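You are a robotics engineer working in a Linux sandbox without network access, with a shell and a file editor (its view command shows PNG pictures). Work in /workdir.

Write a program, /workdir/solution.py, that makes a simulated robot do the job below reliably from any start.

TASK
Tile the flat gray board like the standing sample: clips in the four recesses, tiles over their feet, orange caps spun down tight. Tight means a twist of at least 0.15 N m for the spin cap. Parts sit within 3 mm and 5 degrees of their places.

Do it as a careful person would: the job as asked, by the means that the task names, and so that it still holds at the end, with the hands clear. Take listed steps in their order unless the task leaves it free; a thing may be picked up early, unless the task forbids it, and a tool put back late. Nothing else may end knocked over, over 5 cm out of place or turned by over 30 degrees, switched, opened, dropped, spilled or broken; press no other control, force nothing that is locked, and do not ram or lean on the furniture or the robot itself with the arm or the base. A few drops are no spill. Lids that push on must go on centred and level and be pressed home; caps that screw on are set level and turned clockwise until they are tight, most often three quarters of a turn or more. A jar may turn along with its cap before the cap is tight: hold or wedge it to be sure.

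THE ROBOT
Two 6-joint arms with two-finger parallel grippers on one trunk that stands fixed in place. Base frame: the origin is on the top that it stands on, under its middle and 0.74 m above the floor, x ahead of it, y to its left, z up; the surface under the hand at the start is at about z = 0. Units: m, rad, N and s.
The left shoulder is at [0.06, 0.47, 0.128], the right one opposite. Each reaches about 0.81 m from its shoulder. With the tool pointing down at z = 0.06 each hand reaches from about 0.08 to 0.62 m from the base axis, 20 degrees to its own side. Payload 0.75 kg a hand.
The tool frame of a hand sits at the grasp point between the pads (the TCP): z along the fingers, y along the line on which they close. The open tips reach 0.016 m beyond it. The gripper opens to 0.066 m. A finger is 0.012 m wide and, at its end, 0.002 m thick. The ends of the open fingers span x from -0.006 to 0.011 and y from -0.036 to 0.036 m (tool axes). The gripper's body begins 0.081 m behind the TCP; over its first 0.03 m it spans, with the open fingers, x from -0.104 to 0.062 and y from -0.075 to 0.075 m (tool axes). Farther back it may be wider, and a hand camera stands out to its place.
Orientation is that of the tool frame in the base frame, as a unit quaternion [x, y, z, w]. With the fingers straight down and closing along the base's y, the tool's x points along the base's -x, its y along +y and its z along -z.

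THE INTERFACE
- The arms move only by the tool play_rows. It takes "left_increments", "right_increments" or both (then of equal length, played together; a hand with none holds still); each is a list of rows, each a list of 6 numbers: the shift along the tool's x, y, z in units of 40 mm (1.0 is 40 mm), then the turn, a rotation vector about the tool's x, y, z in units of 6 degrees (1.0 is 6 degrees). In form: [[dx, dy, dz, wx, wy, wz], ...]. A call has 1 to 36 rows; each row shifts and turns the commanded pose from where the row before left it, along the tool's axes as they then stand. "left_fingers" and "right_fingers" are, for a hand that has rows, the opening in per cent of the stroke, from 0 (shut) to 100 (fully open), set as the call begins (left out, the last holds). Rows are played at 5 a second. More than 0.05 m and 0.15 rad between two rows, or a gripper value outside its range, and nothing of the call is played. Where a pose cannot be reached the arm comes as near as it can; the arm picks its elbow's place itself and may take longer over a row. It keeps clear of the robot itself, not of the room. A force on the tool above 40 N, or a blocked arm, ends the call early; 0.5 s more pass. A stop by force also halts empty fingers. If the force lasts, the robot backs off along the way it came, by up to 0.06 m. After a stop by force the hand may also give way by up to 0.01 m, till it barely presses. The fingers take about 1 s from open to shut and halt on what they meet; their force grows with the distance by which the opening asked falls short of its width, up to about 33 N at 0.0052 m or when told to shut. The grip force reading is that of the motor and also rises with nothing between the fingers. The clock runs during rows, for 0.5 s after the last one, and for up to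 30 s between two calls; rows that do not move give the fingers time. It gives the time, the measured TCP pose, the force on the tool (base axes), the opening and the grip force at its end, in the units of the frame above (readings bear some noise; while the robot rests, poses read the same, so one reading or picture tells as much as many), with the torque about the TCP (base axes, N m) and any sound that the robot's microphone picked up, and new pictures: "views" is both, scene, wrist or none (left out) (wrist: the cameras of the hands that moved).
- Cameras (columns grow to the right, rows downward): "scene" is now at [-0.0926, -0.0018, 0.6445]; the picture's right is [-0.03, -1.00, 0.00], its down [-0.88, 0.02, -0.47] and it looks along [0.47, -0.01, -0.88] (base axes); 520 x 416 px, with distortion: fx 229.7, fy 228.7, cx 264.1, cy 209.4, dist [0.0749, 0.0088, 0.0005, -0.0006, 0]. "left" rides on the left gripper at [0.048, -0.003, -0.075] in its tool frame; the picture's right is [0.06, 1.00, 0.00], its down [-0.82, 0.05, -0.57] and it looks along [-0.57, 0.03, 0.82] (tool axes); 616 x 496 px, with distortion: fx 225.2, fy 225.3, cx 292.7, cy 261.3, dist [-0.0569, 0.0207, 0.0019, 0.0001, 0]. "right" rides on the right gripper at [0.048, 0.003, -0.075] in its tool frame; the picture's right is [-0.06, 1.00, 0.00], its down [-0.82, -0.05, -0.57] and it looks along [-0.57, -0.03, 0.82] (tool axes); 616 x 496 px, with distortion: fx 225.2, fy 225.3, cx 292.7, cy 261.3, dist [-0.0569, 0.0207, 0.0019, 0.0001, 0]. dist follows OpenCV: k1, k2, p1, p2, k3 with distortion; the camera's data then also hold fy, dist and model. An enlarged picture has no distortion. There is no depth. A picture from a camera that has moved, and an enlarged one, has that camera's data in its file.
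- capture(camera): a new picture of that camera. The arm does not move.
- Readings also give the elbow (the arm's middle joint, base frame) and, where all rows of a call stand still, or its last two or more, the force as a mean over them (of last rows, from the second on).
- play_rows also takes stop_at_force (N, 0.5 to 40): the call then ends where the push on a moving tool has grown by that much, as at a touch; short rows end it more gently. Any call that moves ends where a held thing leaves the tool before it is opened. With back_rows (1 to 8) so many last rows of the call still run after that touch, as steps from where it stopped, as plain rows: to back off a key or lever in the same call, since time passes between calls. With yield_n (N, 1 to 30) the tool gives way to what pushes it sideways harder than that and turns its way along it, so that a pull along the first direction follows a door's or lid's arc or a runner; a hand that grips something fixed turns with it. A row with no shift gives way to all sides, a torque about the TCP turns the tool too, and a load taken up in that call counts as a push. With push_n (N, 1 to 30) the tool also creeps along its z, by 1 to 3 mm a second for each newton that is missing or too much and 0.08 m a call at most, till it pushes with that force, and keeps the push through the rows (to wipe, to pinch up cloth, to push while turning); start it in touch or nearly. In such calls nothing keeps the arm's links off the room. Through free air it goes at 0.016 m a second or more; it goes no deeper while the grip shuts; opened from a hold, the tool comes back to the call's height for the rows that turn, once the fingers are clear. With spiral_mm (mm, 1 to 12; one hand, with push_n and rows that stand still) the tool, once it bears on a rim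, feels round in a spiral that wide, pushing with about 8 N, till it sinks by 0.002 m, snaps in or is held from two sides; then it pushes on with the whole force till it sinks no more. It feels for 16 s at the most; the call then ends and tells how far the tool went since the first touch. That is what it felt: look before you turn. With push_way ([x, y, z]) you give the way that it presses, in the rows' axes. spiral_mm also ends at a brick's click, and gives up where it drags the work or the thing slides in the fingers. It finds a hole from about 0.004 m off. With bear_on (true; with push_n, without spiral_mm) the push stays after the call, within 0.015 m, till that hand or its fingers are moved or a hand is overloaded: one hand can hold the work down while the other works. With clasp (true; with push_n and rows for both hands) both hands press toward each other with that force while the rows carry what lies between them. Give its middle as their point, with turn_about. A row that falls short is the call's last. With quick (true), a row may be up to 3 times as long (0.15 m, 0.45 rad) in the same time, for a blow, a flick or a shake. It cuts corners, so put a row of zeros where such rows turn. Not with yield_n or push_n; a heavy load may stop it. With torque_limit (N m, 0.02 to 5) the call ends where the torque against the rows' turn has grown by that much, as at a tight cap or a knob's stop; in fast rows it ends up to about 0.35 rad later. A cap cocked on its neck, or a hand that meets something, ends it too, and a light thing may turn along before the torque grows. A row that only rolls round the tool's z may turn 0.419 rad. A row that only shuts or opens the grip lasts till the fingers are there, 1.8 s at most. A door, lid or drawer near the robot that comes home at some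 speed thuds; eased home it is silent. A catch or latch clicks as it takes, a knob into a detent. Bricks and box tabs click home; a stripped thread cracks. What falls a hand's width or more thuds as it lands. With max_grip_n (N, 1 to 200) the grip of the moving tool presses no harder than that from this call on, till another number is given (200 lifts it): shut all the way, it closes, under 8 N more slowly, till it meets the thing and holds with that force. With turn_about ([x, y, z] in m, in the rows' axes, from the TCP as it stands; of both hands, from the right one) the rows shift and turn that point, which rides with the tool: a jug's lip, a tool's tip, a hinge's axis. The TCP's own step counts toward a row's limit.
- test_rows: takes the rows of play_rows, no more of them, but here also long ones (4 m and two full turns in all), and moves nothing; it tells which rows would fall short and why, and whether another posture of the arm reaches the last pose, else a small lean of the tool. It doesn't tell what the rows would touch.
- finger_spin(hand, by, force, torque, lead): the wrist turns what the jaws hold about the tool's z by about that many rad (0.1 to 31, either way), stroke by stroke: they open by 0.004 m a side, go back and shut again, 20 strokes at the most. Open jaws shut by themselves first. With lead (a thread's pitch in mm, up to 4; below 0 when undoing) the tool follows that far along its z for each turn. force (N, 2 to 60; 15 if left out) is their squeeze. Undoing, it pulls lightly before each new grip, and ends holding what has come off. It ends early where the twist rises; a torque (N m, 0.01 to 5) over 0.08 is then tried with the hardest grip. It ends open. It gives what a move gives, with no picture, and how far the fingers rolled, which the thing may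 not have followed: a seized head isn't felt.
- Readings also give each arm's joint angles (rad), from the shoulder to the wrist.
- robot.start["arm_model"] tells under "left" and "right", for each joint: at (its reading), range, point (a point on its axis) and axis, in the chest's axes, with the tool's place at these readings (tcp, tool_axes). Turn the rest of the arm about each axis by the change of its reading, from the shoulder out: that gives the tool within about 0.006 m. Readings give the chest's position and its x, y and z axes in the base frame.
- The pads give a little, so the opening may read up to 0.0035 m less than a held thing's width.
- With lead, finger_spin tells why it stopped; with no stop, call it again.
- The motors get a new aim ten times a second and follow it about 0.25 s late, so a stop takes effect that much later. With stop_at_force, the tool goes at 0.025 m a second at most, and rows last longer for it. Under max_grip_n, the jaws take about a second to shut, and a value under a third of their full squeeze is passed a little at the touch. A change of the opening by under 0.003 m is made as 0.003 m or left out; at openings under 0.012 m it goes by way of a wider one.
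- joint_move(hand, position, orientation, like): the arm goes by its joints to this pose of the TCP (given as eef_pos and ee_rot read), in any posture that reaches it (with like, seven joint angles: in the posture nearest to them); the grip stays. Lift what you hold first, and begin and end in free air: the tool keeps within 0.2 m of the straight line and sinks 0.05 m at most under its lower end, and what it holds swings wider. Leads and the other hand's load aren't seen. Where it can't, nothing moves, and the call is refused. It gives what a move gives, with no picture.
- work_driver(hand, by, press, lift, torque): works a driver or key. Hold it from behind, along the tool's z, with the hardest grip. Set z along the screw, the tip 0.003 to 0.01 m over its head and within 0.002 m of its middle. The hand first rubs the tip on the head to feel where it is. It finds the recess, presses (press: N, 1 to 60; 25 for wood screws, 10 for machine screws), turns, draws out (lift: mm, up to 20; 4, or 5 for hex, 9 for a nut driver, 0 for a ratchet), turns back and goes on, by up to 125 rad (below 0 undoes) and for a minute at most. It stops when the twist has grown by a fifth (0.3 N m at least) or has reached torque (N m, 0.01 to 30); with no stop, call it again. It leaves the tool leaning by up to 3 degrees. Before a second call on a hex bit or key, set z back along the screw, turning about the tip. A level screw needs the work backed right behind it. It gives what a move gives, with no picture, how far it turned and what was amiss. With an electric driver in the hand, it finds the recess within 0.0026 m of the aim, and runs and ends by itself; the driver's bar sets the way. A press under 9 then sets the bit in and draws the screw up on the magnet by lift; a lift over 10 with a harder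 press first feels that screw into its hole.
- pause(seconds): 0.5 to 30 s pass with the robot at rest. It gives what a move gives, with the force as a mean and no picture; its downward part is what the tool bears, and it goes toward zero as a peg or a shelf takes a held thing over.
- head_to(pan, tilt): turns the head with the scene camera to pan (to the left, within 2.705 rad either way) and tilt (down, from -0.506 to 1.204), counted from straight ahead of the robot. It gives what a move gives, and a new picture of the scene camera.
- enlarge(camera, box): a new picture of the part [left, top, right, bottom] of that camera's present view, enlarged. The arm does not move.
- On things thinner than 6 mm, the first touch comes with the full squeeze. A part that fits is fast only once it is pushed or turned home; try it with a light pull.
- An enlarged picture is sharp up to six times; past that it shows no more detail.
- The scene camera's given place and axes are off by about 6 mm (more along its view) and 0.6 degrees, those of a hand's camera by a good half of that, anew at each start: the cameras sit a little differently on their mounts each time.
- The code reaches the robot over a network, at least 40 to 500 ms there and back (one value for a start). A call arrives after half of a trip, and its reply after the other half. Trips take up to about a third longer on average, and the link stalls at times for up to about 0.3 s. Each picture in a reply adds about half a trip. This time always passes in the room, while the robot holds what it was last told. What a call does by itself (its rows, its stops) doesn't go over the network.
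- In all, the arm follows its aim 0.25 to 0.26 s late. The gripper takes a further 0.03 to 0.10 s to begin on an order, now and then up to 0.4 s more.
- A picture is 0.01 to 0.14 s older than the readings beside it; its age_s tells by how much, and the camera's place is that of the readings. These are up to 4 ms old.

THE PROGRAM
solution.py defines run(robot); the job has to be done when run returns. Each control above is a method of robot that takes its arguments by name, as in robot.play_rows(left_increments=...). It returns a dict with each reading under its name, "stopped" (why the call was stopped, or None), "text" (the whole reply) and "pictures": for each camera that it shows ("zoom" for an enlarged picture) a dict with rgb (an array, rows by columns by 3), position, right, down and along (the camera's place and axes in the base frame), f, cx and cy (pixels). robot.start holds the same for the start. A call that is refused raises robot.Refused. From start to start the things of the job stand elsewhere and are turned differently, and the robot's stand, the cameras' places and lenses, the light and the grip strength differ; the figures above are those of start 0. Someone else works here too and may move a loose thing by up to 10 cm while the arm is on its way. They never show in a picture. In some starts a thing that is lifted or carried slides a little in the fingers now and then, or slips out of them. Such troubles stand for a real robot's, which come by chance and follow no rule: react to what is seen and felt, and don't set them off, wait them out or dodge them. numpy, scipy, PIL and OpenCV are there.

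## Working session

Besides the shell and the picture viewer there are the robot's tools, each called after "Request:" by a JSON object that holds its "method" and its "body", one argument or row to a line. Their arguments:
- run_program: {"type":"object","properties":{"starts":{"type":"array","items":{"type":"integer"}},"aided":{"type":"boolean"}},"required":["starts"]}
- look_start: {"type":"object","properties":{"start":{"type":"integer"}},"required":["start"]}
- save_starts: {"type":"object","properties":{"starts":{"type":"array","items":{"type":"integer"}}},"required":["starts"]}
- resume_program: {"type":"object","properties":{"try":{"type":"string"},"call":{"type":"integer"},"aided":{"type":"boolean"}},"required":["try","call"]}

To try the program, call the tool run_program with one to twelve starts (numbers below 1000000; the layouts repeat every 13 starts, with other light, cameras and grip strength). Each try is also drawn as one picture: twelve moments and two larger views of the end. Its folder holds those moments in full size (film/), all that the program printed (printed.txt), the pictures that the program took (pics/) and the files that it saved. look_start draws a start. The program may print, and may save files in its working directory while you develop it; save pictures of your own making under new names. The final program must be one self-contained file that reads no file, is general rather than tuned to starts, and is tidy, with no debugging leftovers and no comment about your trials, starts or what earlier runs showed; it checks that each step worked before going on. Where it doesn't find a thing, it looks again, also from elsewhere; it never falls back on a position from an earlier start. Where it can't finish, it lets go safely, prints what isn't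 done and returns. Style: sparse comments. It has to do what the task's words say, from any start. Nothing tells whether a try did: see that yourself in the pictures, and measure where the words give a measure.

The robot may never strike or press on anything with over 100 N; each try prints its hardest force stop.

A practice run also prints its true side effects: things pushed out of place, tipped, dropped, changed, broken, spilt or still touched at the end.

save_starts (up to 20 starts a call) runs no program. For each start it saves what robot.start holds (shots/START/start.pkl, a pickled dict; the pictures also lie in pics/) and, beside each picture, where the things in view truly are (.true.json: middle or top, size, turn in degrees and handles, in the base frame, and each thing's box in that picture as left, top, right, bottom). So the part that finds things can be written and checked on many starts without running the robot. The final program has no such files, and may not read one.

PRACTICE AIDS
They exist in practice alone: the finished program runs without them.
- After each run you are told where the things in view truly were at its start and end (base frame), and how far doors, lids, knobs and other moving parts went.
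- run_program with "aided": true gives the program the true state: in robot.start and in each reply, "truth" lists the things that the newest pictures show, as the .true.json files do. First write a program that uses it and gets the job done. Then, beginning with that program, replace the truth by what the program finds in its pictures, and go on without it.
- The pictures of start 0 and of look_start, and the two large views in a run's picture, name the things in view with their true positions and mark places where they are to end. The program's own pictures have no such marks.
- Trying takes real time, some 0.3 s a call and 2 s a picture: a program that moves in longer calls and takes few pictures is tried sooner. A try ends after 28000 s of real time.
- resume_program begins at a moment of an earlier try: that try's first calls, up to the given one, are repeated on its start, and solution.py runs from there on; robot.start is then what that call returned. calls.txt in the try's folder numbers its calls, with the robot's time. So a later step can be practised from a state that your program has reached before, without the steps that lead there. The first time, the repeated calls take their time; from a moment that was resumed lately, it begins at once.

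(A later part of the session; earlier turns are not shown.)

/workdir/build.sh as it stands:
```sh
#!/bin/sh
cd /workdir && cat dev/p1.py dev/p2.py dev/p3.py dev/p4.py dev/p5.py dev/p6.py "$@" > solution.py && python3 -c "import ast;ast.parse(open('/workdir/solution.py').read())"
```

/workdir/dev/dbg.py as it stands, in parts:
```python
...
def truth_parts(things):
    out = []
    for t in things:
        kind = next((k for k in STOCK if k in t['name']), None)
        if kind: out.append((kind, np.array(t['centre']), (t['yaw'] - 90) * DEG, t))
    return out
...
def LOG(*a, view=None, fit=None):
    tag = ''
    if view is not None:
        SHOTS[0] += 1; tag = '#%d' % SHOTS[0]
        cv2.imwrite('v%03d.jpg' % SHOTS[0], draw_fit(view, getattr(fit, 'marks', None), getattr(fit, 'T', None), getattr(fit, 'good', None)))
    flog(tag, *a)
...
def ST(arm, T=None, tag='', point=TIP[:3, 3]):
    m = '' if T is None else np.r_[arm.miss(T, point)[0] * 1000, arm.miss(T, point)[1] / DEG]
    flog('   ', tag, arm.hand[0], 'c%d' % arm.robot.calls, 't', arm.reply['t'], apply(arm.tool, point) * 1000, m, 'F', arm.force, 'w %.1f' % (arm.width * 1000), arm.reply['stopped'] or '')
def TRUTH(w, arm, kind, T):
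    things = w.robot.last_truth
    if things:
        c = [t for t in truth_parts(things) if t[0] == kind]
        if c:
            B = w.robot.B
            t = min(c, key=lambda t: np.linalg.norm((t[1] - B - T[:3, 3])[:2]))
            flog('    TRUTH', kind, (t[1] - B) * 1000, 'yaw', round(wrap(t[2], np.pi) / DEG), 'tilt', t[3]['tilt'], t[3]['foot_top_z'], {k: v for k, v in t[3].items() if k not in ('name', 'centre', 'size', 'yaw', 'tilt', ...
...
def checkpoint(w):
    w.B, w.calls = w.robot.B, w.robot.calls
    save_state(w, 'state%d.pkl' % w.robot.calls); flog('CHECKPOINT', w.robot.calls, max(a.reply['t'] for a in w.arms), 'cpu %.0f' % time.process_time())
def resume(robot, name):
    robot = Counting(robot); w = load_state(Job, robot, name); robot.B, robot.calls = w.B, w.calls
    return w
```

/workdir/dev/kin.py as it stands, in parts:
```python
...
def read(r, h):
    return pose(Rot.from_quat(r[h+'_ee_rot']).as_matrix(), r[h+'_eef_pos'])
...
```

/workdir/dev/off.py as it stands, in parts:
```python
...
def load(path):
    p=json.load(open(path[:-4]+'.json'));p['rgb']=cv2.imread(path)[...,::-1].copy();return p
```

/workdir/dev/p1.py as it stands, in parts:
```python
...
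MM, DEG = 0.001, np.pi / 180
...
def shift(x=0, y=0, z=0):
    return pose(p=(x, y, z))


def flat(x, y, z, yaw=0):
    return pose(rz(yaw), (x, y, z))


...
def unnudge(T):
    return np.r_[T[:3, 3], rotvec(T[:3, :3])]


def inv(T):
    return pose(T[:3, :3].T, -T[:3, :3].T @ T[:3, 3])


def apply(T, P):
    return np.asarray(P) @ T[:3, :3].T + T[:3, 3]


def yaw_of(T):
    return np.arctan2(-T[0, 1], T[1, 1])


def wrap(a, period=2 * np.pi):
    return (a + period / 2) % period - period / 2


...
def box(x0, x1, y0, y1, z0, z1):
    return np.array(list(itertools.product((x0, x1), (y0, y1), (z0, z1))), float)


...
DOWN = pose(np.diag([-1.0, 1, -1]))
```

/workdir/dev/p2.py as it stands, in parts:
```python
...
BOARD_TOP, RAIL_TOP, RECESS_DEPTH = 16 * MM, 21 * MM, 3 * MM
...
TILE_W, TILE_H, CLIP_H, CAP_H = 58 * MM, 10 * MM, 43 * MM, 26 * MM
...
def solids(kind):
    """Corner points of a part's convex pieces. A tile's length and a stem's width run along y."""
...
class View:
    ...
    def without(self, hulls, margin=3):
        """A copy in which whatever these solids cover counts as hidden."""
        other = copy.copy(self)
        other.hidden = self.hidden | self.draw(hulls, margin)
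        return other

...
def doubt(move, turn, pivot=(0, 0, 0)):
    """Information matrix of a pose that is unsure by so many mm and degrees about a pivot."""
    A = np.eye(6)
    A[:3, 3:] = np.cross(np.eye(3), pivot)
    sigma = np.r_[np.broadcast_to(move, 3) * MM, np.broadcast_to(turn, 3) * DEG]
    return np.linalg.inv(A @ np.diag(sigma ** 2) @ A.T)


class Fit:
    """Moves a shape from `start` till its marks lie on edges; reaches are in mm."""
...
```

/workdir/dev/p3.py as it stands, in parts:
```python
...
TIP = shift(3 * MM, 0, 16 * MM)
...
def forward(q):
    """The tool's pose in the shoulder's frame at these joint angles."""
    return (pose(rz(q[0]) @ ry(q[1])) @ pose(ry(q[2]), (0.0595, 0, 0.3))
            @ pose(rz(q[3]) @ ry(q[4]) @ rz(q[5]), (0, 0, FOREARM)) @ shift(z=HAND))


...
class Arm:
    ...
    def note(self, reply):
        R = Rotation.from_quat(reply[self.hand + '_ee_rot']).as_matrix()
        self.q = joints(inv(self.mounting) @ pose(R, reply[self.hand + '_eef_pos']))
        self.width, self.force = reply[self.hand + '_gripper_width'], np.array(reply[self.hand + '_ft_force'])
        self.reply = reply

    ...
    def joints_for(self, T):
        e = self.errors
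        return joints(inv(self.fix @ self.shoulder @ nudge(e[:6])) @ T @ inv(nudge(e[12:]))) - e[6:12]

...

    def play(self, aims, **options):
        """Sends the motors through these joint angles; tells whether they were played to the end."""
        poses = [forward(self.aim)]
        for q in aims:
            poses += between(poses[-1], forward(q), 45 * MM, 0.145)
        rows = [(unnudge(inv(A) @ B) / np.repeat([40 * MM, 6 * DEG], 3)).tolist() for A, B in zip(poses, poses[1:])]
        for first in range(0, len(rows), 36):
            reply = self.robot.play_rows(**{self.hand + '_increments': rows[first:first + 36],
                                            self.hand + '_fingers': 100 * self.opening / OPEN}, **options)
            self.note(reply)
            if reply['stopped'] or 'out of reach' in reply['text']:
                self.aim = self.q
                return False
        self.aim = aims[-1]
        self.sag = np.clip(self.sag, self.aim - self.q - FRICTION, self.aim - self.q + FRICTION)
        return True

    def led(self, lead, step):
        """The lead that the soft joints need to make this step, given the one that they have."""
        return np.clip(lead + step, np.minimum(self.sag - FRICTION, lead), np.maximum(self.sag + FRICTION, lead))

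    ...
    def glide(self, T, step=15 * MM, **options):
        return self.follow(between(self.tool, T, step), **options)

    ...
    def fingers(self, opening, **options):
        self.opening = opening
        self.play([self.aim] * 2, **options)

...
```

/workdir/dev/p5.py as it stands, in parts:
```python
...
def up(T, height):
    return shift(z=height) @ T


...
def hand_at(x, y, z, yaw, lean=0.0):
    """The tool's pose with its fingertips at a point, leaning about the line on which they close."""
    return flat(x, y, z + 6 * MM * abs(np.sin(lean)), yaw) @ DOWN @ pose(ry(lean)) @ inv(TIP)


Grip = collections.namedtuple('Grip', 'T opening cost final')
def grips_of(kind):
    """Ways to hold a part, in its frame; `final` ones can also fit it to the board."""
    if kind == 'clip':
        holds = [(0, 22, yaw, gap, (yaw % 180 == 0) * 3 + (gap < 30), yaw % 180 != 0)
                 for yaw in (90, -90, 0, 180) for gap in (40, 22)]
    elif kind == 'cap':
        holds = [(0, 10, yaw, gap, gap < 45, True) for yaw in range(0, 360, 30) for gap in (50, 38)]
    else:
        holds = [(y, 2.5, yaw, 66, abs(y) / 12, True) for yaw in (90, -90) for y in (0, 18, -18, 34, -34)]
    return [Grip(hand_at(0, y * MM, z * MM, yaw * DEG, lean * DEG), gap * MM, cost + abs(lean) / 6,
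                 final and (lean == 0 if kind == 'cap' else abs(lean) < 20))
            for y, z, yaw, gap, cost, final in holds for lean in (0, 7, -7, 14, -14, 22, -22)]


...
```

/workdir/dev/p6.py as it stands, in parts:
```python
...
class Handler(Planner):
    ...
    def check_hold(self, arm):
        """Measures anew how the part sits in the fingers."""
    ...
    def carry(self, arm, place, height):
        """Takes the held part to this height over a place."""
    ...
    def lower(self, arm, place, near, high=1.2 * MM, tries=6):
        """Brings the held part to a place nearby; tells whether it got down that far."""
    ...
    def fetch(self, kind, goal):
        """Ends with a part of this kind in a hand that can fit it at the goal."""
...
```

```bash
cd /workdir && cut -c1-170 runs/013_start1/log.txt
```

```text
 fetch yellow [-118.08 -225.28    0.  ] right direct [  0.6 -61.   16. ] lean 0 y -18 cost 1.6
#1 sight yellow False [ 0.1   0.35 -0.68 -0.36  0.   -0.05] share 1.00 n 118 colour 0.29 seen 1.00 [0.06 0.05 0.16 0.28 0.4  0.08]
#2 sight yellow False [ 0.16  0.07  0.31 -0.21  0.11  0.06] share 1.00 n 98 colour 0.26 seen 0.62 [0.06 0.34 0.18 0.27 0.43 0.1 ]
    grasp r c204 t 302.3 [-100.85 -221.74    1.67] [-0.01  0.24 -0.64 -0.13 -0.18  0.12] F [-0.9 -0.9 -0.8] w 65.9 
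    shut r c205 t 304.0 [-100.85 -221.61    1.67] [-0.01  0.38 -0.64 -0.01 -0.18  0.12] F [-0.1 -0.1  0.1] w 57.4 
    lifted r c206 t 305.8 [-102.26 -222.49   72.41] [-1.42 -0.5  -2.27 -0.19  0.05  0.53] F [-0.5  0.9 -3. ] w 57.4 
#3 sight yellow True [-0.1   0.15 -0.3  -0.32 -0.05  0.19] share 1.00 n 81 colour 0.31 seen 0.49 [0.05 0.38 0.15 0.27 0.34 0.1 ]
    over r c208 t 309.3 [  1.02 -43.77  71.3 ] [ 0.5  -0.98 -2.76 -0.22  0.46 -0.39] F [-3.3 -4.7 -2.6] w 57.4 
#4 register [-0.29 -0.16  0.19] [-0.06  0.12 -0.  ] share 1.00 n 247
#5 sight yellow True [-0.02 -0.35  0.11  0.11 -0.07  0.15] share 0.95 n 76 colour 0.12 seen 0.49 [0.05 0.38 0.15 0.27 0.36 0.1 ]
    lowered r c213 t 313.1 [  0.77 -60.78  58.38] [ 0.17  0.22 -0.62 -0.17 -0.1   0.49] F [1.1 1.6 0.3] w 57.4 
    TRUTH yellow [  0. -61.  69.] yaw 0 tilt 1 [0.062, 0.075] {}  est [  0.77 -60.78  58.38] 0.5
    glid r c214 t 313.9 [ -0.64 -60.52  52.48] [-1.24  0.48  0.48  0.24  0.29  0.13] F [-1.   0.2  0.5] w 57.4 
    lowered r c214 t 313.9 [ -0.64 -60.52  52.48] [-1.24  0.48  0.48  0.24  0.29  0.13] F [-1.   0.2  0.5] w 57.4 
    glid r c215 t 315.4 [ -0.94 -62.11  18.02] [-1.54 -1.11 -2.98  0.12  0.16 -0.37] F [-0.7  0.7  0.4] w 57.4 
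    lowered r c221 t 320.5 [  0.63 -62.28  18.22] [ 0.03 -1.28 -2.78 -0.43  0.26 -0.02] F [ 1.9  2.7 -3.3] w 57.4 
#6 register [-0.1  -0.83 -0.11] [-0.04 -0.01  0.05] share 1.00 n 238
#7 sight yellow True [-0.12  0.18  0.06 -0.13 -0.04 -0.21] share 1.00 n 64 colour 0.10 seen 0.42 [0.06 0.39 0.17 0.27 0.34 0.1 ]
    lowered r c226 t 324.2 [  0.87 -61.39  20.43] [ 0.27 -0.39  1.43  0.05  0.03 -0.18] F [-1.2 -0.7 -2.4] w 57.4 
    lowered r c230 t 327.7 [  0.07 -61.03  16.65] [-0.53 -0.03  0.65 -0.04 -0.05 -0.03] F [-1.2 -4.6 -0.7] w 57.4 
#8 sight yellow False [-0.1   0.68 -0.07 -0.41  0.05 -0.  ] share 0.82 n 82 colour 0.18 seen 0.87 [0.06 0.06 0.17 0.23 0.28 0.09]
    TRUTH yellow [  0. -60.  21.] yaw 0 tilt 0 [0.016, 0.026] {}  est [  0.17 -61.71  15.93] -0.0
CHECKPOINT 233 330.8 cpu 1
 fetch white [-206.32  221.11    0.  ] left direct [72.  0. 16.] lean 7 y 18 cost 5.5
#9 sight white False [-0.39 -0.79  0.29 -0.02  0.   -0.03] share 1.00 n 145 colour 0.47 seen 0.50 [0.07 0.74 0.31 0.3  0.46 0.07]
#10 sight white False [-0.08  0.33 -0.4  -0.15  0.05 -0.07] share 1.00 n 139 colour 0.16 seen 0.50 [0.04 0.68 0.14 0.16 0.43 0.06]
    grasp l c243 t 348.4 [-213.08  204.04    2.42] [ 0.36 -1.03 -0.65 -0.15 -0.02  0.01] F [-0.3 -0.4 -1.1] w 65.9 
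    shut l c244 t 349.6 [-213.31  203.59    2.51] [ 0.13 -1.48 -0.56 -0.3   0.02  0.17] F [-0.1  0.1  0.2] w 57.6 
    lifted l c245 t 351.2 [-213.9   206.73   72.73] [-0.46  1.66 -2.44  0.19 -0.07 -0.04] F [-0.1  0.  -4.8] w 57.6 
#11 sight white True [-0.02  0.96 -0.18  0.01 -0.04  0.2 ] share 0.97 n 119 colour 0.00 seen 0.00 [0.05 0.7  0.12 0.14 0.35 0.06]
    over l c247 t 355.6 [ 72.73 -16.26  68.22] [ 0.76  2.06 -6.64  0.47  0.84 -0.51] F [-5.6  7.3 -3.8] w 57.6 
#12 register [-0.56 -0.36 -0.58] [ 0.01  0.15 -0.06] share 0.21 n 65
#13 sight white True [-0.04 -0.05  0.21 -0.1  -0.03 -0.02] share 0.99 n 112 colour 0.00 seen 0.00 [0.04 0.72 0.11 0.14 0.35 0.06]
    lowered l c255 t 362.4 [71.51  0.64 23.24] [-0.49  0.64 -0.76  0.07  0.09 -0.14] F [ 3.8 -4.3 -3.8] w 57.6 
    TRUTH white [72.  1. 28.] yaw 0 tilt 1 [0.022, 0.035] {}  est [71.51  0.64 23.24] -0.1
    glid l c256 t 363.2 [70.84  0.92 18.67] [-1.16  0.92  2.67  0.15  0.01 -0.15] F [-2.8  3.9 -3.4] w 57.6 
    lowered l c260 t 366.7 [71.92 -0.99 18.24] [-0.08 -0.99  2.24 -0.42 -0.22  0.1 ] F [-2.4  3.1  2.5] w 57.6 
#14 sight white False [ 0.19 -0.91 -0.02  0.08 -0.02 -0.21] share 1.00 n 131 colour 0.35 seen 0.49 [0.06 0.64 0.19 0.21 0.29 0.07]
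    TRUTH white [71. -1. 21.] yaw 0 tilt 0 [0.016, 0.026] {}  est [71.73 -0.08 15.98] -0.1
    above l c264 t 371.1 [107.24   3.18  33.78] [ 2.51  3.26 14.28  0.86  0.19  0.36] F [ 3.8 -5.8  0.7] w 65.9 
    beside l c270 t 376.5 [103.61   0.29  18.26] [-1.12  0.37 -1.24  0.16  0.02  0.14] F [-2.2  2.3 -2.2] w 65.9 
    pushed l c271 t 378.1 [96.14  2.58 21.49] [ 5.64  2.66  1.99  0.11 -0.19  0.48] F [ 5.8 -6.  -0.4] w 65.9 
    pushed l c272 t 379.1 [93.52  3.15 22.27] [ 3.02  3.23  2.77  0.12 -0.34  0.65] F [ 6.9 -5.7  0. ] w 65.9 
    pushed l c273 t 379.9 [91.54  3.31 22.39] [ 1.04  3.39  2.89 -0.06 -0.18  0.56] F [ 7.  -6.2 -1.2] w 65.9 
    pushed l c274 t 380.8 [91.29  3.39 22.54] [ 0.79  3.48  3.04  0.04 -0.26  0.64] F [ 6.5 -4.  -1.7] w 65.9 
    pushed l c275 t 381.6 [90.33  3.15 22.77] [-0.17  3.24  3.27 -0.17 -0.14  0.97] F [ 6.9 -6.9 -0.8] w 65.9 
    back l c276 t 382.6 [90.61  0.71 27.05] [ 0.11  0.8   7.55 -0.52 -0.51  0.73] F [-2.7  4.3  0.4] w 65.9 
#15 sight white False [ 0.35 -0.9   0.31 -0.04 -0.04  0.64] share 1.00 n 130 colour 0.84 seen 0.45 [0.06 0.78 0.2  0.22 0.29 0.07]
    TRUTH white [61.  0. 21.] yaw 1 tilt 0 [0.016, 0.026] {}  est [61.65  0.82 16.31] 0.5
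CHECKPOINT 278 384.0 cpu 2
 fetch white [200.35 301.43   0.  ] left direct [-72.   0.  16.] lean 0 y 0 cost 2.1
#16 sight white False [ 0.74  1.62 -0.06  0.26  0.04  0.01] share 1.00 n 165 colour 0.83 seen 0.50 [0.07 0.76 0.31 0.27 0.47 0.06]
#17 sight white False [ 0.27 -0.47 -0.29  0.19 -0.    0.02] share 1.00 n 157 colour 0.71 seen 0.50 [0.05 0.68 0.16 0.16 0.43 0.05]
    grasp l c284 t 396.1 [198.95 300.21   1.54] [ 0.01 -0.68 -0.61  0.2  -0.05 -0.31] F [ 1.6 -0.9  2.2] w 65.9 
    shut l c285 t 397.9 [198.74 300.12   1.24] [-0.19 -0.77 -0.91 -0.06 -0.07 -0.31] F [ 1.9 -1.4  5.8] w 57.6 
    lifted l c286 t 399.5 [198.39 302.34  63.54] [ -0.54   1.45 -10.96   0.42   0.98   0.1 ] F [ 1.  -0.6 -5.1] w 57.6 
#18 sight white True [ 0.11 -0.85 -0.57  0.03  0.01  0.02] share 1.00 n 137 colour 0.65 seen 0.49 [0.04 0.69 0.11 0.12 0.34 0.05]
    over l c288 t 407.5 [-68.33   0.45  82.44] [ 3.77 -1.16  8.29 -0.62 -1.27  0.45] F [-1.3  3.8 -2.8] w 57.6 
#19 register [0. 0. 0.] [0. 0. 0.] share 0.00 n 0
#20 sight white True [-0.01  0.24  0.07 -0.06  0.05 -0.05] share 1.00 n 137 colour 0.27 seen 0.49 [0.04 0.69 0.12 0.12 0.34 0.05]
    glid l c292 t 411.2 [-71.04   0.2   25.58] [ 0.96  0.2   1.58 -0.29 -0.12 -0.14] F [ 1.   0.7 -1.3] w 57.6 
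    lowered l c294 t 412.9 [-71.76   0.37  23.7 ] [ 0.24  0.37 -0.3  -0.04 -0.04 -0.14] F [-1.1  3.9 -1.8] w 57.6 
    TRUTH white [-72.   0.  39.] yaw 0 tilt 0 [0.033, 0.044] {}  est [-71.76   0.37  23.7 ] -0.1
    glid l c295 t 413.8 [-73.13   1.63  17.01] [-1.13  1.63  1.01  0.28  0.12  0.17] F [ 0.7 -0.5  0.7] w 57.8 
    lowered l c297 t 415.5 [-73.     0.55  15.42] [-1.    0.55 -0.58  0.36  0.03  0.25] F [-1.6  3.6  4.3] w 57.8 
#21 sight white False [-0.2   0.38 -0.35  0.01 -0.   -0.14] share 1.00 n 138 colour 0.43 seen 0.48 [0.06 0.64 0.2  0.21 0.29 0.07]
    TRUTH white [-74.   0.  21.] yaw 0 tilt 0 [0.016, 0.026] {}  est [-73.2    0.93  15.65] 0.1
    above l c301 t 420.3 [-108.72   -2.43   43.95] [-2.52 -3.36 24.45 -0.79  0.23 -0.54] F [ 2.1 -5.1 -0.3] w 65.9 
    beside l c303 t 422.4 [-105.78    0.35   20.78] [ 0.42 -0.58  1.28 -0.12 -0.18  0.06] F [-0.1  0.7  1.1] w 65.9 
    pushed l c304 t 424.1 [-94.62   0.05  18.74] [-4.12 -0.87 -0.76  0.01 -0.22 -0.34] F [-3.5  4.3 -0.3] w 65.9 
    pushed l c305 t 424.9 [-91.78  -0.55  18.87] [-1.28 -1.48 -0.63 -0.06 -0.13 -0.34] F [-3.   5.6  0.7] w 65.9 
    pushed l c306 t 425.8 [-90.78  -1.2   18.87] [-0.28 -2.13 -0.63 -0.05 -0.14 -0.42] F [-2.6  5.2  0.3] w 65.9 
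    back l c307 t 426.6 [-90.76  -0.95  18.84] [-0.26 -1.88 -0.66 -0.01 -0.22 -0.09] F [-0.6 -0.4  0.1] w 65.9 
#22 sight white False [ 0.06 -0.8  -0.13 -0.08  0.04 -0.37] share 1.00 n 137 colour 0.40 seen 0.44 [0.06 0.65 0.2  0.21 0.28 0.06]
    TRUTH white [-63.  -1.  21.] yaw 0 tilt 0 [0.016, 0.026] {}  est [-61.94   0.12  15.87] -0.3
CHECKPOINT 309 428.1 cpu 3
```

View /workdir/runs/013_start1/film.png

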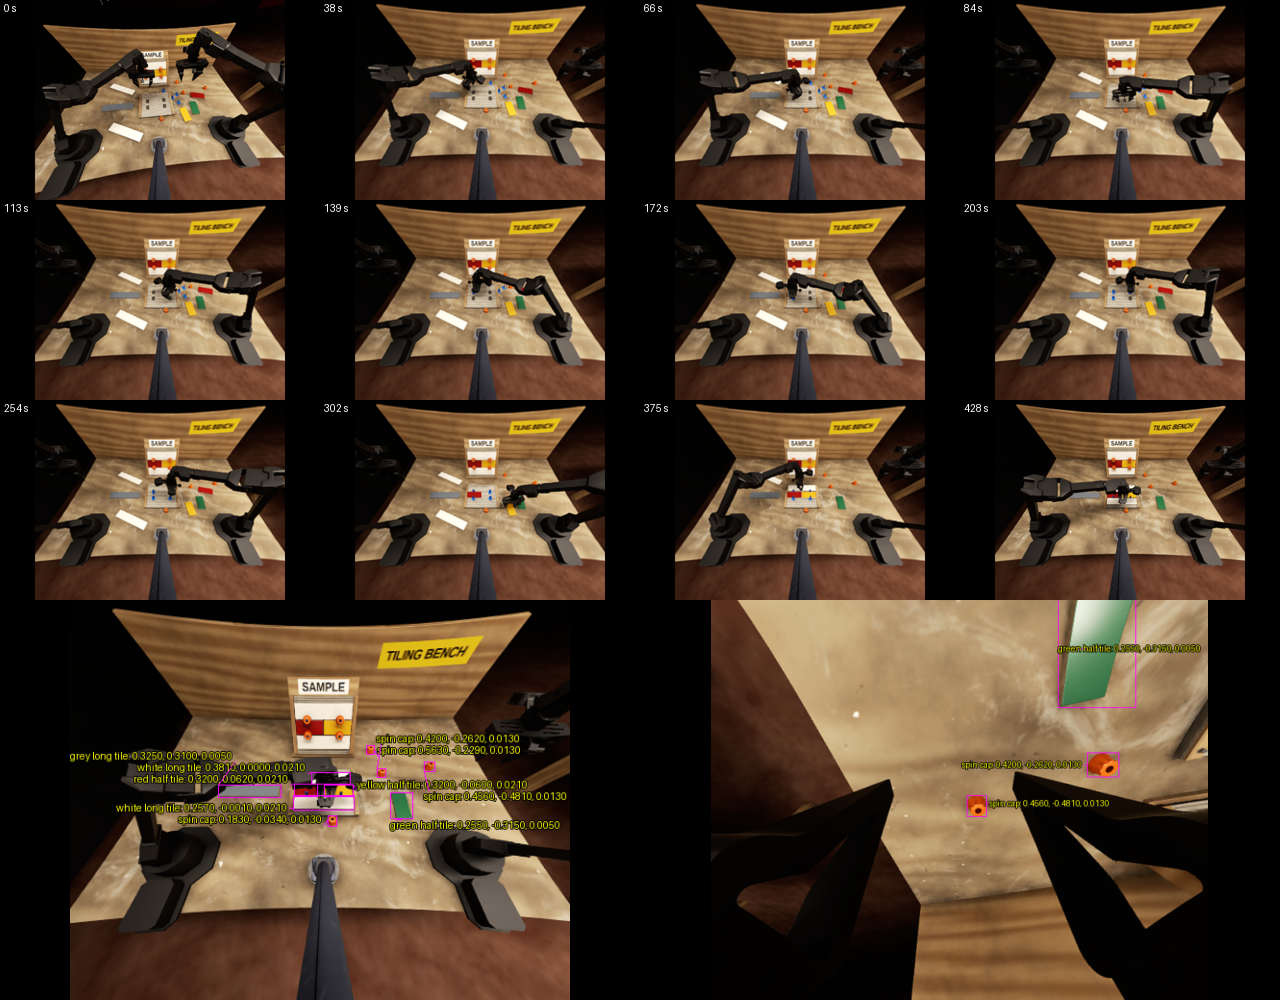

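```bash
cd /workdir && python3 - <<'E'
s=open('dev/p5.py').read()
s=s.replace("    return [Grip(hand_at(0, y * MM, z * MM, yaw * DEG, lean * DEG), gap * MM, cost + abs(lean) / 6,","    centred = shift(TIP[0, 3] * (kind == 'cap'))\n    return [Grip(hand_at(0, y * MM, z * MM, yaw * DEG, lean * DEG) @ centred, gap * MM, cost + abs(lean) / 6,")
open('dev/p5.py','w').write(s)
E
cat > dev/x5.py <<'E'
def run(robot):
    w = resume(robot, '/workdir/runs/013_start1/state309.pkl')
    clip = next(p for p in w.parts if p.kind == 'clip' and p.T[0, 3] > 0 and p.T[1, 3] < 0)
    goal = shift(*clip.T[:2, 3], BOARD_TOP + TILE_H)
    arm, grip, place = w.fetch('cap', goal)
    part = arm.held
    LOG('in hand', unnudge(part.in_hand @ DOWN) * U)
    aside = shift(*(place @ grip.T)[:3, 0] * -0.028)
    w.carry(arm, aside @ place, 38 * MM)
    ST(arm, None, 'aside', part.in_hand[:3, 3])
    view = arm.view(apply(clip.T, box(-.02, .02, -.02, .02, .01, .05))).without([apply(arm.tool @ part.in_hand, s) for s in solids('cap')], 6)
    fit = Fit([view], stem_marks, clip.T, doubt((2, 2, 0.3), (1, 1, 2)), (2.5, 1.5, 1, 0.7))
    LOG('stem', unnudge(inv(clip.T) @ fit.T) * U, fit.share, fit.count, fit.sigma * U, view=view, fit=fit)
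    TRUTH(w, arm, 'clip', fit.T)
    top = apply(fit.T, (0, 0, CLIP_H))
    place = shift(*(top - place[:3, 3])[:2]) @ place
    arm.glide(up(place @ inv(part.in_hand), 37 * MM), 8 * MM)
    w.lower(arm, up(place, 35 * MM), 0.5 * MM, 2 * MM)
    w.check_hold(arm)
    checkpoint(w)
    for h in (29, 24, 19, 14, 9, 4, 0):
        ok = w.lower(arm, up(place, h * MM), 1.5 * MM, 1.5 * MM, 3)
        w.check_hold(arm)
        TRUTH(w, arm, 'cap', arm.tool @ part.in_hand)
        if not ok: break
    checkpoint(w)
    for k in range(3):
        r = w.robot.finger_spin(hand=arm.hand, by=6.28, force=15, torque=0.2, lead=2)
        arm.note(r); LOG(r['text'][:600].split('truth')[0] if k == 0 else r['text'].split('\n')[0])
        ST(arm, None, 'spun', part.in_hand[:3, 3]); LOG(arm.q)
        r = w.robot.capture(camera=arm.hand)
        TRUTH(w, arm, 'cap', arm.tool @ part.in_hand)
E
./build.sh dev/dbg.py dev/x5.py; tail -2 runs/013_start1/calls.txt
```

```text
308 428.1 s play_rows
309 428.2 s enlarge
```

Request:
{"method": "resume_program", "body": {
  "try": "013_start1",
  "call": 309,
  "aided": true
}}

```text
start 1: the program ran to its end; ended at 575 s after 48 calls; force stops 0; side effects: none; picture: runs/014_start1/film.png
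truly, at the start (base frame, m): red half tile middle [0.376, -0.382, 0.005], turned -105.0 degrees; yellow half tile middle [0.202, -0.225, 0.005], turned 10.0 degrees; white long tile middle [0.114, 0.221, 0.005], turned -115.0 degrees; white long tile middle [0.521, 0.301, 0.005], turned -118.0 degrees; leveling clip middle [0.373, -0.153, 0.022], turned -91.0 degrees; leveling clip middle [0.463, -0.083, 0.022], turned 103.0 degrees; leveling clip middle [0.317, -0.199, 0.022], turned 124.0 degrees; leveling clip middle [0.41, -0.199, 0.022], turned 118.0 degrees; spin cap middle [0.563, -0.229, 0.013], turned -165.0 degrees; spin cap middle [0.183, -0.034, 0.013], turned -14.0 degrees; spin cap middle [0.42, -0.262, 0.013], turned 47.0 degrees; spin cap middle [0.456, -0.481, 0.013], turned 101.0 degrees; green half tile middle [0.255, -0.315, 0.005], turned 0.0 degrees; grey long tile middle [0.325, 0.31, 0.005], turned -90.0 degrees
truly, at the end (base frame, m): red half tile middle [0.32, 0.062, 0.021], turned 90.0 degrees; yellow half tile middle [0.319, -0.057, 0.023], turned 91.0 degrees; white long tile middle [0.386, 0.0, 0.023], turned -88.0 degrees; white long tile middle [0.257, -0.001, 0.021], turned 90.0 degrees; leveling clip middle [0.29, 0.069, 0.035], turned -90.0 degrees; leveling clip middle [0.288, -0.07, 0.035], turned 90.0 degrees; leveling clip middle [0.35, 0.071, 0.035], turned -90.0 degrees; leveling clip middle [0.351, -0.075, 0.037], turned -97.0 degrees; spin cap middle [0.183, -0.034, 0.013], turned -14.0 degrees; spin cap middle [0.35, -0.075, 0.046], turned 86.0 degrees; spin cap middle [0.456, -0.481, 0.013], turned 101.0 degrees; green half tile middle [0.255, -0.315, 0.005], turned 0.0 degrees; grey long tile middle [0.325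, 0.31, 0.005], turned -90.0 degrees
```

```bash
cd /workdir && cut -c1-330 runs/014_start1/log.txt
```

```text
 fetch cap [ 100.1  -261.91    0.  ] right direct [ 31.69 -70.96  26.  ] lean 0 y -1 cost 0.0
#1 sight cap False [-0.56 -0.6   0.44  0.36 -0.62 -5.62] share 1.00 n 61 colour 0.87 seen 1.00 [0.35 0.18 1.42 0.17 0.22 5.07]
#2 sight cap False [-0.17 -0.11  0.99  0.05 -0.29 -0.  ] share 1.00 n 61 colour 0.88 seen 1.00 [0.08 0.06 0.28 0.17 0.21 2.  ]
    grasp r c320 t 447.4 [  96.86 -264.93   10.96] [ 0.39 -1.   -0.41 -0.17 -0.01  0.17] F [-1.9 -1.4  0. ] w 50.0 
    shut r c321 t 448.9 [  97.69 -264.63   11.95] [ 1.22 -0.7   0.58 -0.15 -0.12  0.17] F [-1.4 -1.1 -0.8] w 25.3 
    lifted r c322 t 450.5 [  96.41 -264.19   78.96] [-0.05 -0.25 -2.98 -0.19  0.4   0.05] F [ 0.3  1.1 -1.8] w 25.3 
#3 sight cap True [ 0.98  0.54 -0.33  0.15 -0.28 -0.  ] share 1.00 n 51 colour 0.75 seen 0.84 [0.09 0.08 0.29 0.24 0.29 0.1 ]
 in hand [-0.29 -0.03 26.89 -0.24 -0.22 30.18]
    over r c324 t 453.6 [ 44.96 -48.61  86.2 ] [ 0.94  0.88  3.3  -0.04 -0.45 -0.37] F [-3.6 -4.6 -0.9] w 25.3 
#4 sight cap True [-0.04  0.03  0.04  0.13  0.01  0.  ] share 1.00 n 51 colour 0.78 seen 0.85 [0.09 0.08 0.29 0.24 0.29 0.1 ]
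    aside r c326 t 454.5 [ 46.79 -45.97  67.36]  F [0.2 0.  1.2] w 25.3 
#5 stem [ 3.73  3.65  0.04  4.67 -5.54 -2.34] 1.0 101 [0.14 0.16 0.29 0.25 0.2  0.52]
    TRUTH clip [ 32. -70.  35.] yaw 0 tilt 0 [0.013, 0.056] {}  est [ 35.41 -67.31  13.04] -2.1
    lowered r c331 t 458.9 [ 31.41 -70.51  62.29] [0.22 0.21 1.29 0.14 0.15 0.07] F [ 2.2  3.  -1.2] w 25.3 
#6 sight cap True [ 0.01 -0.02 -0.04 -0.08  0.02 -0.  ] share 1.00 n 51 colour 0.80 seen 0.85 [0.09 0.08 0.29 0.24 0.29 0.1 ]
CHECKPOINT 332 458.9 cpu 2
    glid r c333 t 460.0 [ 32.48 -71.2   56.71] [ 1.29 -0.48  1.71  0.17 -0.33  0.03] F [0.5 1.5 0.2] w 25.3 
    lowered r c336 t 462.6 [ 30.58 -71.34  56.62] [-0.62 -0.62  1.62  0.06 -0.13 -0.13] F [-0.7 -1.9 -1. ] w 25.3 
#7 sight cap True [-0.01 -0.   -0.01 -0.02  0.04 -0.  ] share 1.00 n 51 colour 0.81 seen 0.85 [0.09 0.08 0.29 0.24 0.29 0.1 ]
    TRUTH cap [ 31. -71.  69.] yaw -7 tilt 1 [0.055, 0.082] {}  est [ 30.57 -71.34  56.61] 29.9
    glid r c338 t 463.7 [ 31.24 -69.88  53.12] [ 0.04  0.84  3.12  0.17 -0.16  0.02] F [-0.1 -1.1  0.1] w 25.3 
    lowered r c340 t 465.4 [ 31.35 -70.61  50.03] [0.16 0.1  0.03 0.06 0.04 0.  ] F [ 0.1 -0.4  1.1] w 25.3 
#8 sight cap True [ 0.02  0.01 -0.07 -0.02  0.03 -0.  ] share 1.00 n 51 colour 0.81 seen 0.85 [0.09 0.08 0.29 0.24 0.29 0.1 ]
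    TRUTH cap [ 31. -70.  62.] yaw -7 tilt 1 [0.049, 0.075] {}  est [ 31.37 -70.6   49.96] 30.0
    lowered r c343 t 467.3 [ 31.43 -70.73  45.37] [ 0.23 -0.01  0.37  0.18 -0.   -0.03] F [0.3 0.  1.3] w 25.3 
#9 sight cap True [-0.   -0.    0.01 -0.02  0.02  0.  ] share 1.00 n 51 colour 0.80 seen 0.85 [0.09 0.09 0.29 0.24 0.29 0.1 ]
    TRUTH cap [ 31. -70.  57.] yaw -7 tilt 1 [0.044, 0.071] {}  est [ 31.42 -70.73  45.38] 30.0
    lowered r c345 t 468.4 [ 31.15 -70.83  41.08] [-0.04 -0.11  1.08  0.15  0.   -0.05] F [0.1 0.  1.3] w 25.3 
#10 sight cap True [-0.01 -0.01 -0.01 -0.01 -0.   -0.  ] share 1.00 n 51 colour 0.81 seen 0.85 [0.09 0.09 0.29 0.24 0.29 0.1 ]
    TRUTH cap [ 31. -70.  53.] yaw -7 tilt 1 [0.04, 0.067] {}  est [ 31.15 -70.84  41.07] 30.0
    glid r c347 t 469.5 [ 30.94 -71.32  38.47] [-0.26 -0.6   3.47 -0.01  0.03  0.04] F [-0.9 -1.5  6.4] w 25.3 
    lowered r c350 t 472.1 [ 31.91 -69.54  37.86] [ 0.72  1.17  2.86  0.41 -0.26  0.03] F [-0.8 -1.5 16.2] w 25.3 
#11 sight cap True [ 0.08  0.03 -0.01  0.05 -0.23 -0.  ] share 1.00 n 51 colour 0.81 seen 0.85 [0.09 0.09 0.29 0.24 0.29 0.1 ]
    TRUTH cap [ 32. -69.  50.] yaw -7 tilt 0 [0.037, 0.063] {}  est [ 31.97 -69.48  37.86] 30.0
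CHECKPOINT 351 472.1 cpu 2
 t: 514.6
left_eef_pos: [0.302, 0.5037, 0.2203]
left_ee_rot: [-0.079, 0.997, -0.016, 0.015]
left_ft_force: [0.9, -0.1, 0.2]
left_mean force: [0.01, 0.12, -0.03]
left_torque: [0.0, -0.01, -0.04]
left_gripper_width: 0.0659
left_grip_force: 0.2
left_joint angles: [-0.168, -0.396, 0.0, 1.993, 0.037, 1.52, -0.012]
left_elbow: [-0.0002, 0.4599, 0.428]
right_eef_pos: [0.3528, -0.0665, 0.0658]
right_ee_rot: [-0.517, 0.856, -0.023, -0.004]
right_ft_force: [1.6, 1.8, 0.3]
right_mean force: [1.17, 1.67, -0.24]
right_torque: [-0.02, 0.04, -0.01]
right_gripper_width: 0.0655
right_grip_force: 0.0
right_joint
    spun r c352 t 514.6 [ 32.16 -69.86  39.7 ]  F [1.6 1.8 0.3] w 65.5 
 [ 0.96  0.58  1.26 -0.04  1.32 -0.12]
    TRUTH cap [ 31. -70.  48.] yaw -4 tilt 0 [0.035, 0.061] {}  est [ 32.16 -69.86  39.7 ] 31.9
 t: 545.4
    spun r c354 t 545.4 [ 31.38 -69.17  36.32]  F [ 0.5  2.2 -0.2] w 39.7 
 [ 0.96  0.58  1.27 -0.04  1.31 -0.15]
    TRUTH cap [ 30. -70.  47.] yaw 0 tilt 3 [0.033, 0.061] {}  est [ 31.38 -69.17  36.32] 33.5
 t: 574.4
    spun r c356 t 574.4 [ 31.01 -73.49  28.77]  F [ 0.  -0.4 -0.9] w 40.7 
 [ 0.96  0.58  1.31 -0.04  1.28 -0.15]
    TRUTH cap [ 30. -75.  46.] yaw -4 tilt 1 [0.033, 0.06] {}  est [ 31.01 -73.49  28.77] 33.9
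```

```bash
cd /workdir && python3 - <<'E'
import pickle,numpy as np,glob
np.set_printoptions(precision=2,suppress=True,linewidth=200)
U=np.array([1e3,1e3,1e3,57.3,57.3,57.3])
for f in ['runs/012_start1/state42.pkl','runs/012_start3/state42.pkl','runs/012_start9/state42.pkl']:
    d=pickle.load(open(f,'rb'))
    for a in d['A']: print(a['hand'],a['errors'][:6]*U,a['errors'][6:12]*57.3,a['errors'][12:]*U)
E
cat > dev/x5.py <<'E'
def ALL(w, arm):
    r = w.robot.capture(camera='scene')
    r2 = w.robot.capture(camera=arm.hand)
    seen = {}
    for k, c, y, t in truth_parts(r['truth']) + truth_parts(r2['truth']):
        c = (c - w.robot.B) * 1000
        if abs(c[0]) < 100 and -100 < c[1] < 30: seen[k + str(c.round())] = (round(wrap(y, np.pi) / DEG), t['tilt'])
    LOG('      ', seen)
def run(robot):
    w = resume(robot, '/workdir/runs/014_start1/state332.pkl')
    arm = w.arms[1]; part = arm.held; origin = part.in_hand[:3, 3]
    place = flat(31.2 * MM, -70.6 * MM, 26 * MM, yaw_of(arm.tool @ part.in_hand))
    w.lower(arm, up(place, 24 * MM), 1.0 * MM, 2.5 * MM, 3)
    w.lower(arm, up(place, 11 * MM), 1.0 * MM, 1.5 * MM, 3)
    ALL(w, arm)
    def show(tag):
        ST(arm, None, tag, np.array([0, 0, 0.016])); LOG('       lead', (arm.aim - arm.q) * 1000, 'q', arm.q * 1000, 'tq', arm.reply['right_torque'])
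    for k in range(9):
        turn = 2.6 - arm.q[5]
        n = int(turn / 0.14) + 1
        T0 = arm.tool
        q0 = arm.q
        step = arm.joints_for(up(T0, -turn / 2 / np.pi * 2.3 * MM)) - q0
        step[5] = turn
        lead = arm.led(arm.aim - q0, step * [0, 3, 3, 0, 3, 0])
        ok = arm.play([q0 + lead + step * (i + 1) / n for i in range(n)], torque_limit=0.2)
        show('turned')
        if not ok:
            break
        arm.fingers(36 * MM)
        show('opened')
        ALL(w, arm)
        arm.play([np.r_[arm.aim[:5], -2.4]])
        show('back')
        arm.fingers(0)
    ALL(w, arm)
    checkpoint(w)
E
./build.sh dev/dbg.py dev/x5.py
```

```text
left [ 2.43  0.02 -0.98 -0.49 -0.07 -0.03] [-0.08  0.52 -0.5   0.95  1.25  0.13] [ 0.16  0.21  0.65  0.   -0.12  0.  ]
right [ 1.53  0.33 -1.07  0.24 -0.19 -0.22] [-0.61  0.04  0.07  1.94  0.47 -1.03] [ 0.32 -0.2  -0.07  0.02 -0.31 -0.01]
left [-14.76   3.62  -0.94  -0.06  -0.67  -0.22] [-0.6   0.58  0.15  1.48 -2.95 -0.1 ] [ 0.22 -0.01 -0.51  0.08 -0.07 -0.  ]
right [-7.63  0.84 -2.35  0.86 -0.23 -0.43] [-1.19  0.3  -0.17  3.8   1.47  1.49] [ 0.42  0.1  -0.37 -0.03 -0.17  0.02]Traceback (most recent call last):
  File "<stdin>", line 5, in <module>
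FileNotFoundError: [Errno 2] No such file or directory: 'runs/012_start9/state42.pkl'
```

Request:
{"method": "resume_program", "body": {
  "try": "014_start1",
  "call": 332,
  "aided": true
}}

```text
start 1: the program crashed; ended at 475 s after 14 calls; force stops 0; side effects: tl cap2 is still touched; picture: runs/015_start1/film.png
truly, at the start (base frame, m): red half tile middle [0.376, -0.382, 0.005], turned -105.0 degrees; yellow half tile middle [0.202, -0.225, 0.005], turned 10.0 degrees; white long tile middle [0.114, 0.221, 0.005], turned -115.0 degrees; white long tile middle [0.521, 0.301, 0.005], turned -118.0 degrees; leveling clip middle [0.373, -0.153, 0.022], turned -91.0 degrees; leveling clip middle [0.463, -0.083, 0.022], turned 103.0 degrees; leveling clip middle [0.317, -0.199, 0.022], turned 124.0 degrees; leveling clip middle [0.41, -0.199, 0.022], turned 118.0 degrees; spin cap middle [0.563, -0.229, 0.013], turned -165.0 degrees; spin cap middle [0.183, -0.034, 0.013], turned -14.0 degrees; spin cap middle [0.42, -0.262, 0.013], turned 47.0 degrees; spin cap middle [0.456, -0.481, 0.013], turned 101.0 degrees; green half tile middle [0.255, -0.315, 0.005], turned 0.0 degrees; grey long tile middle [0.325, 0.31, 0.005], turned -90.0 degrees
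truly, at the end (base frame, m): red half tile middle [0.32, 0.062, 0.021], turned 90.0 degrees; yellow half tile middle [0.32, -0.06, 0.021], turned 90.0 degrees; white long tile middle [0.381, 0.0, 0.021], turned -89.0 degrees; white long tile middle [0.257, -0.001, 0.021], turned 90.0 degrees; leveling clip middle [0.29, 0.069, 0.035], turned -90.0 degrees; leveling clip middle [0.288, -0.07, 0.035], turned 90.0 degrees; leveling clip middle [0.35, 0.071, 0.035], turned -89.0 degrees; leveling clip middle [0.351, -0.07, 0.034], turned 88.0 degrees; spin cap middle [0.563, -0.229, 0.013], turned -165.0 degrees; spin cap middle [0.183, -0.034, 0.013], turned -14.0 degrees; spin cap middle [0.351, -0.07, 0.05], turned -71.0 degrees; spin cap middle [0.456, -0.481, 0.013], turned 101.0 degrees; green half tile middle [0.255, -0.315, 0.005], turned 0.0 degrees; grey long tile middle [0.325, 0.31, 0.005], turned -90.0 degrees
Traceback (most recent call last):
  File "solution.py", line 1337, in run
    ok = arm.play([q0 + lead + step * (i + 1) / n for i in range(n)], torque_limit=0.2)
  File "solution.py", line 630, in play
    self.aim = aims[-1]
               ~~~~^^^^
IndexError: list index out of range
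```

```bash
cd /workdir && cut -c1-260 runs/015_start1/log.txt
```

```text
    glid r c333 t 460.2 [ 32.17 -70.75  55.32] [ 0.97 -0.15  5.32  0.27 -0.28 -0.05] F [ 0.1 -0.1  0.8] w 25.3 
    lowered r c336 t 462.8 [ 30.14 -71.86  49.22] [-1.06 -1.26 -0.78 -0.42 -0.    0.03] F [-0.3 -2.4  0.3] w 25.3 
    glid r c337 t 463.8 [ 30.87 -70.63  38.63] [-0.33 -0.03  1.63 -0.11 -0.11 -0.03] F [-1.  -0.7  6. ] w 25.3 
    lowered r c338 t 464.6 [ 31.26 -70.14  38.32] [ 0.06  0.46  1.32  0.1  -0.25 -0.03] F [-0.5 -0.7  6.1] w 25.3 
        {'yellow[  0. -60.  21.]': (0, 0), 'white[61.  0. 21.]': (1, 0), 'white[-63.  -1.  21.]': (0, 0), 'clip[-32. -70.  35.]': (0, 0), 'clip[ 31. -70.  34.]': (0, 1), 'cap[ 31. -69.  51.]': (-7, 1), 'cap[ 31. -69.  50.]': (-7, 1)}
    turned r c341 t 470.0 [ 31.18 -68.92  48.05]  F [-1.2 -0.7  5.9] w 25.3 
        lead [ 1.63 11.35 10.4   0.37 -6.94 12.61] q [ 957.1   561.86 1304.5   -32.82 1271.37 2582.77] tq [0.01, -0.06, 0.07]
    opened r c342 t 472.1 [ 31.44 -69.48  48.35]  F [-0.3  0.6  0.6] w 36.3 
        lead [  2.21   9.39  14.81   1.56 -13.82   5.89] q [ 956.51  563.81 1300.08  -34.01 1278.25 2589.49] tq [-0.01, 0.07, -0.03]
        {'yellow[  0. -60.  21.]': (0, 0), 'white[61.  0. 21.]': (1, 0), 'white[-63.  -1.  21.]': (0, 0), 'clip[-32. -70.  35.]': (0, 0), 'clip[ 31. -70.  35.]': (-2, 0), 'cap[ 31. -70.  50.]': (19, 0)}
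    !! c345 play_rows None ['right hand out of reach, approached as far as the arm can: row 4 (row 4: joint 6 at its end (1 is at the shoulder); short by 0.001 m and 0.105 rad)', "right joints allow a turn about the tool's z of: [0.0, -6.109]"]
    back r c345 t 474.0 [ 30.29 -71.48  42.86]  F [-0.7 -2.3  0. ] w 36.3 
        lead [0. 0. 0. 0. 0. 0.] q [ 955.77  566.9  1313.93  -33.08 1268.81 3055.64] tq [0.03, -0.05, -0.01]
```

```bash
cd /workdir && python3 - <<'E'
s=open('dev/p3.py').read()
s=s.replace("    def play(self, aims, **options):","    def play(self, aims, turn=0.145, **options):").replace("forward(q), 45 * MM, 0.145)","forward(q), 45 * MM, turn)")
open('dev/p3.py','w').write(s)
s=open('dev/x5.py').read()
s=s.replace("arm.play([np.r_[arm.aim[:5], -2.4]])","arm.play([np.r_[arm.aim[:5], a] for a in np.linspace(arm.aim[5], -2.4, 15)[1:]], 0.4)")
s=s.replace("        show('back')\n","        ST(arm, None, 'back', np.array([0, 0, 0.016]))\n")
s=s.replace("    LOG('      ', seen)","    LOG('      ', *(k.replace(' ', '').replace('.', ',') + str(v) for k, v in seen.items()))")
open('dev/x5.py','w').write(s)
E
./build.sh dev/dbg.py dev/x5.py
```

```text
(no output)
```

Request:
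{"method": "resume_program", "body": {
  "try": "014_start1",
  "call": 332,
  "aided": true
}}

```text
start 1: the program ran to its end; ended at 513 s after 30 calls; force stops 0; side effects: tl back is still touched; tl cap2 is still touched; picture: runs/016_start1/film.png
truly, at the start (base frame, m): red half tile middle [0.376, -0.382, 0.005], turned -105.0 degrees; yellow half tile middle [0.202, -0.225, 0.005], turned 10.0 degrees; white long tile middle [0.114, 0.221, 0.005], turned -115.0 degrees; white long tile middle [0.521, 0.301, 0.005], turned -118.0 degrees; leveling clip middle [0.373, -0.153, 0.022], turned -91.0 degrees; leveling clip middle [0.463, -0.083, 0.022], turned 103.0 degrees; leveling clip middle [0.317, -0.199, 0.022], turned 124.0 degrees; leveling clip middle [0.41, -0.199, 0.022], turned 118.0 degrees; spin cap middle [0.563, -0.229, 0.013], turned -165.0 degrees; spin cap middle [0.183, -0.034, 0.013], turned -14.0 degrees; spin cap middle [0.42, -0.262, 0.013], turned 47.0 degrees; spin cap middle [0.456, -0.481, 0.013], turned 101.0 degrees; green half tile middle [0.255, -0.315, 0.005], turned 0.0 degrees; grey long tile middle [0.325, 0.31, 0.005], turned -90.0 degrees
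truly, at the end (base frame, m): red half tile middle [0.32, 0.061, 0.021], turned 91.0 degrees; yellow half tile middle [0.319, -0.06, 0.021], turned 90.0 degrees; white long tile middle [0.382, 0.0, 0.021], turned -89.0 degrees; white long tile middle [0.257, -0.001, 0.021], turned 90.0 degrees; leveling clip middle [0.289, 0.069, 0.035], turned -90.0 degrees; leveling clip middle [0.288, -0.07, 0.035], turned 90.0 degrees; leveling clip middle [0.35, 0.071, 0.035], turned -89.0 degrees; leveling clip middle [0.349, -0.071, 0.035], turned 90.0 degrees; spin cap middle [0.183, -0.034, 0.013], turned -14.0 degrees; spin cap middle [0.349, -0.071, 0.047], turned -9.0 degrees; green half tile middle [0.255, -0.315, 0.005], turned 0.0 degrees; grey long tile middle [0.325, 0.31, 0.005], turned -90.0 degrees
```

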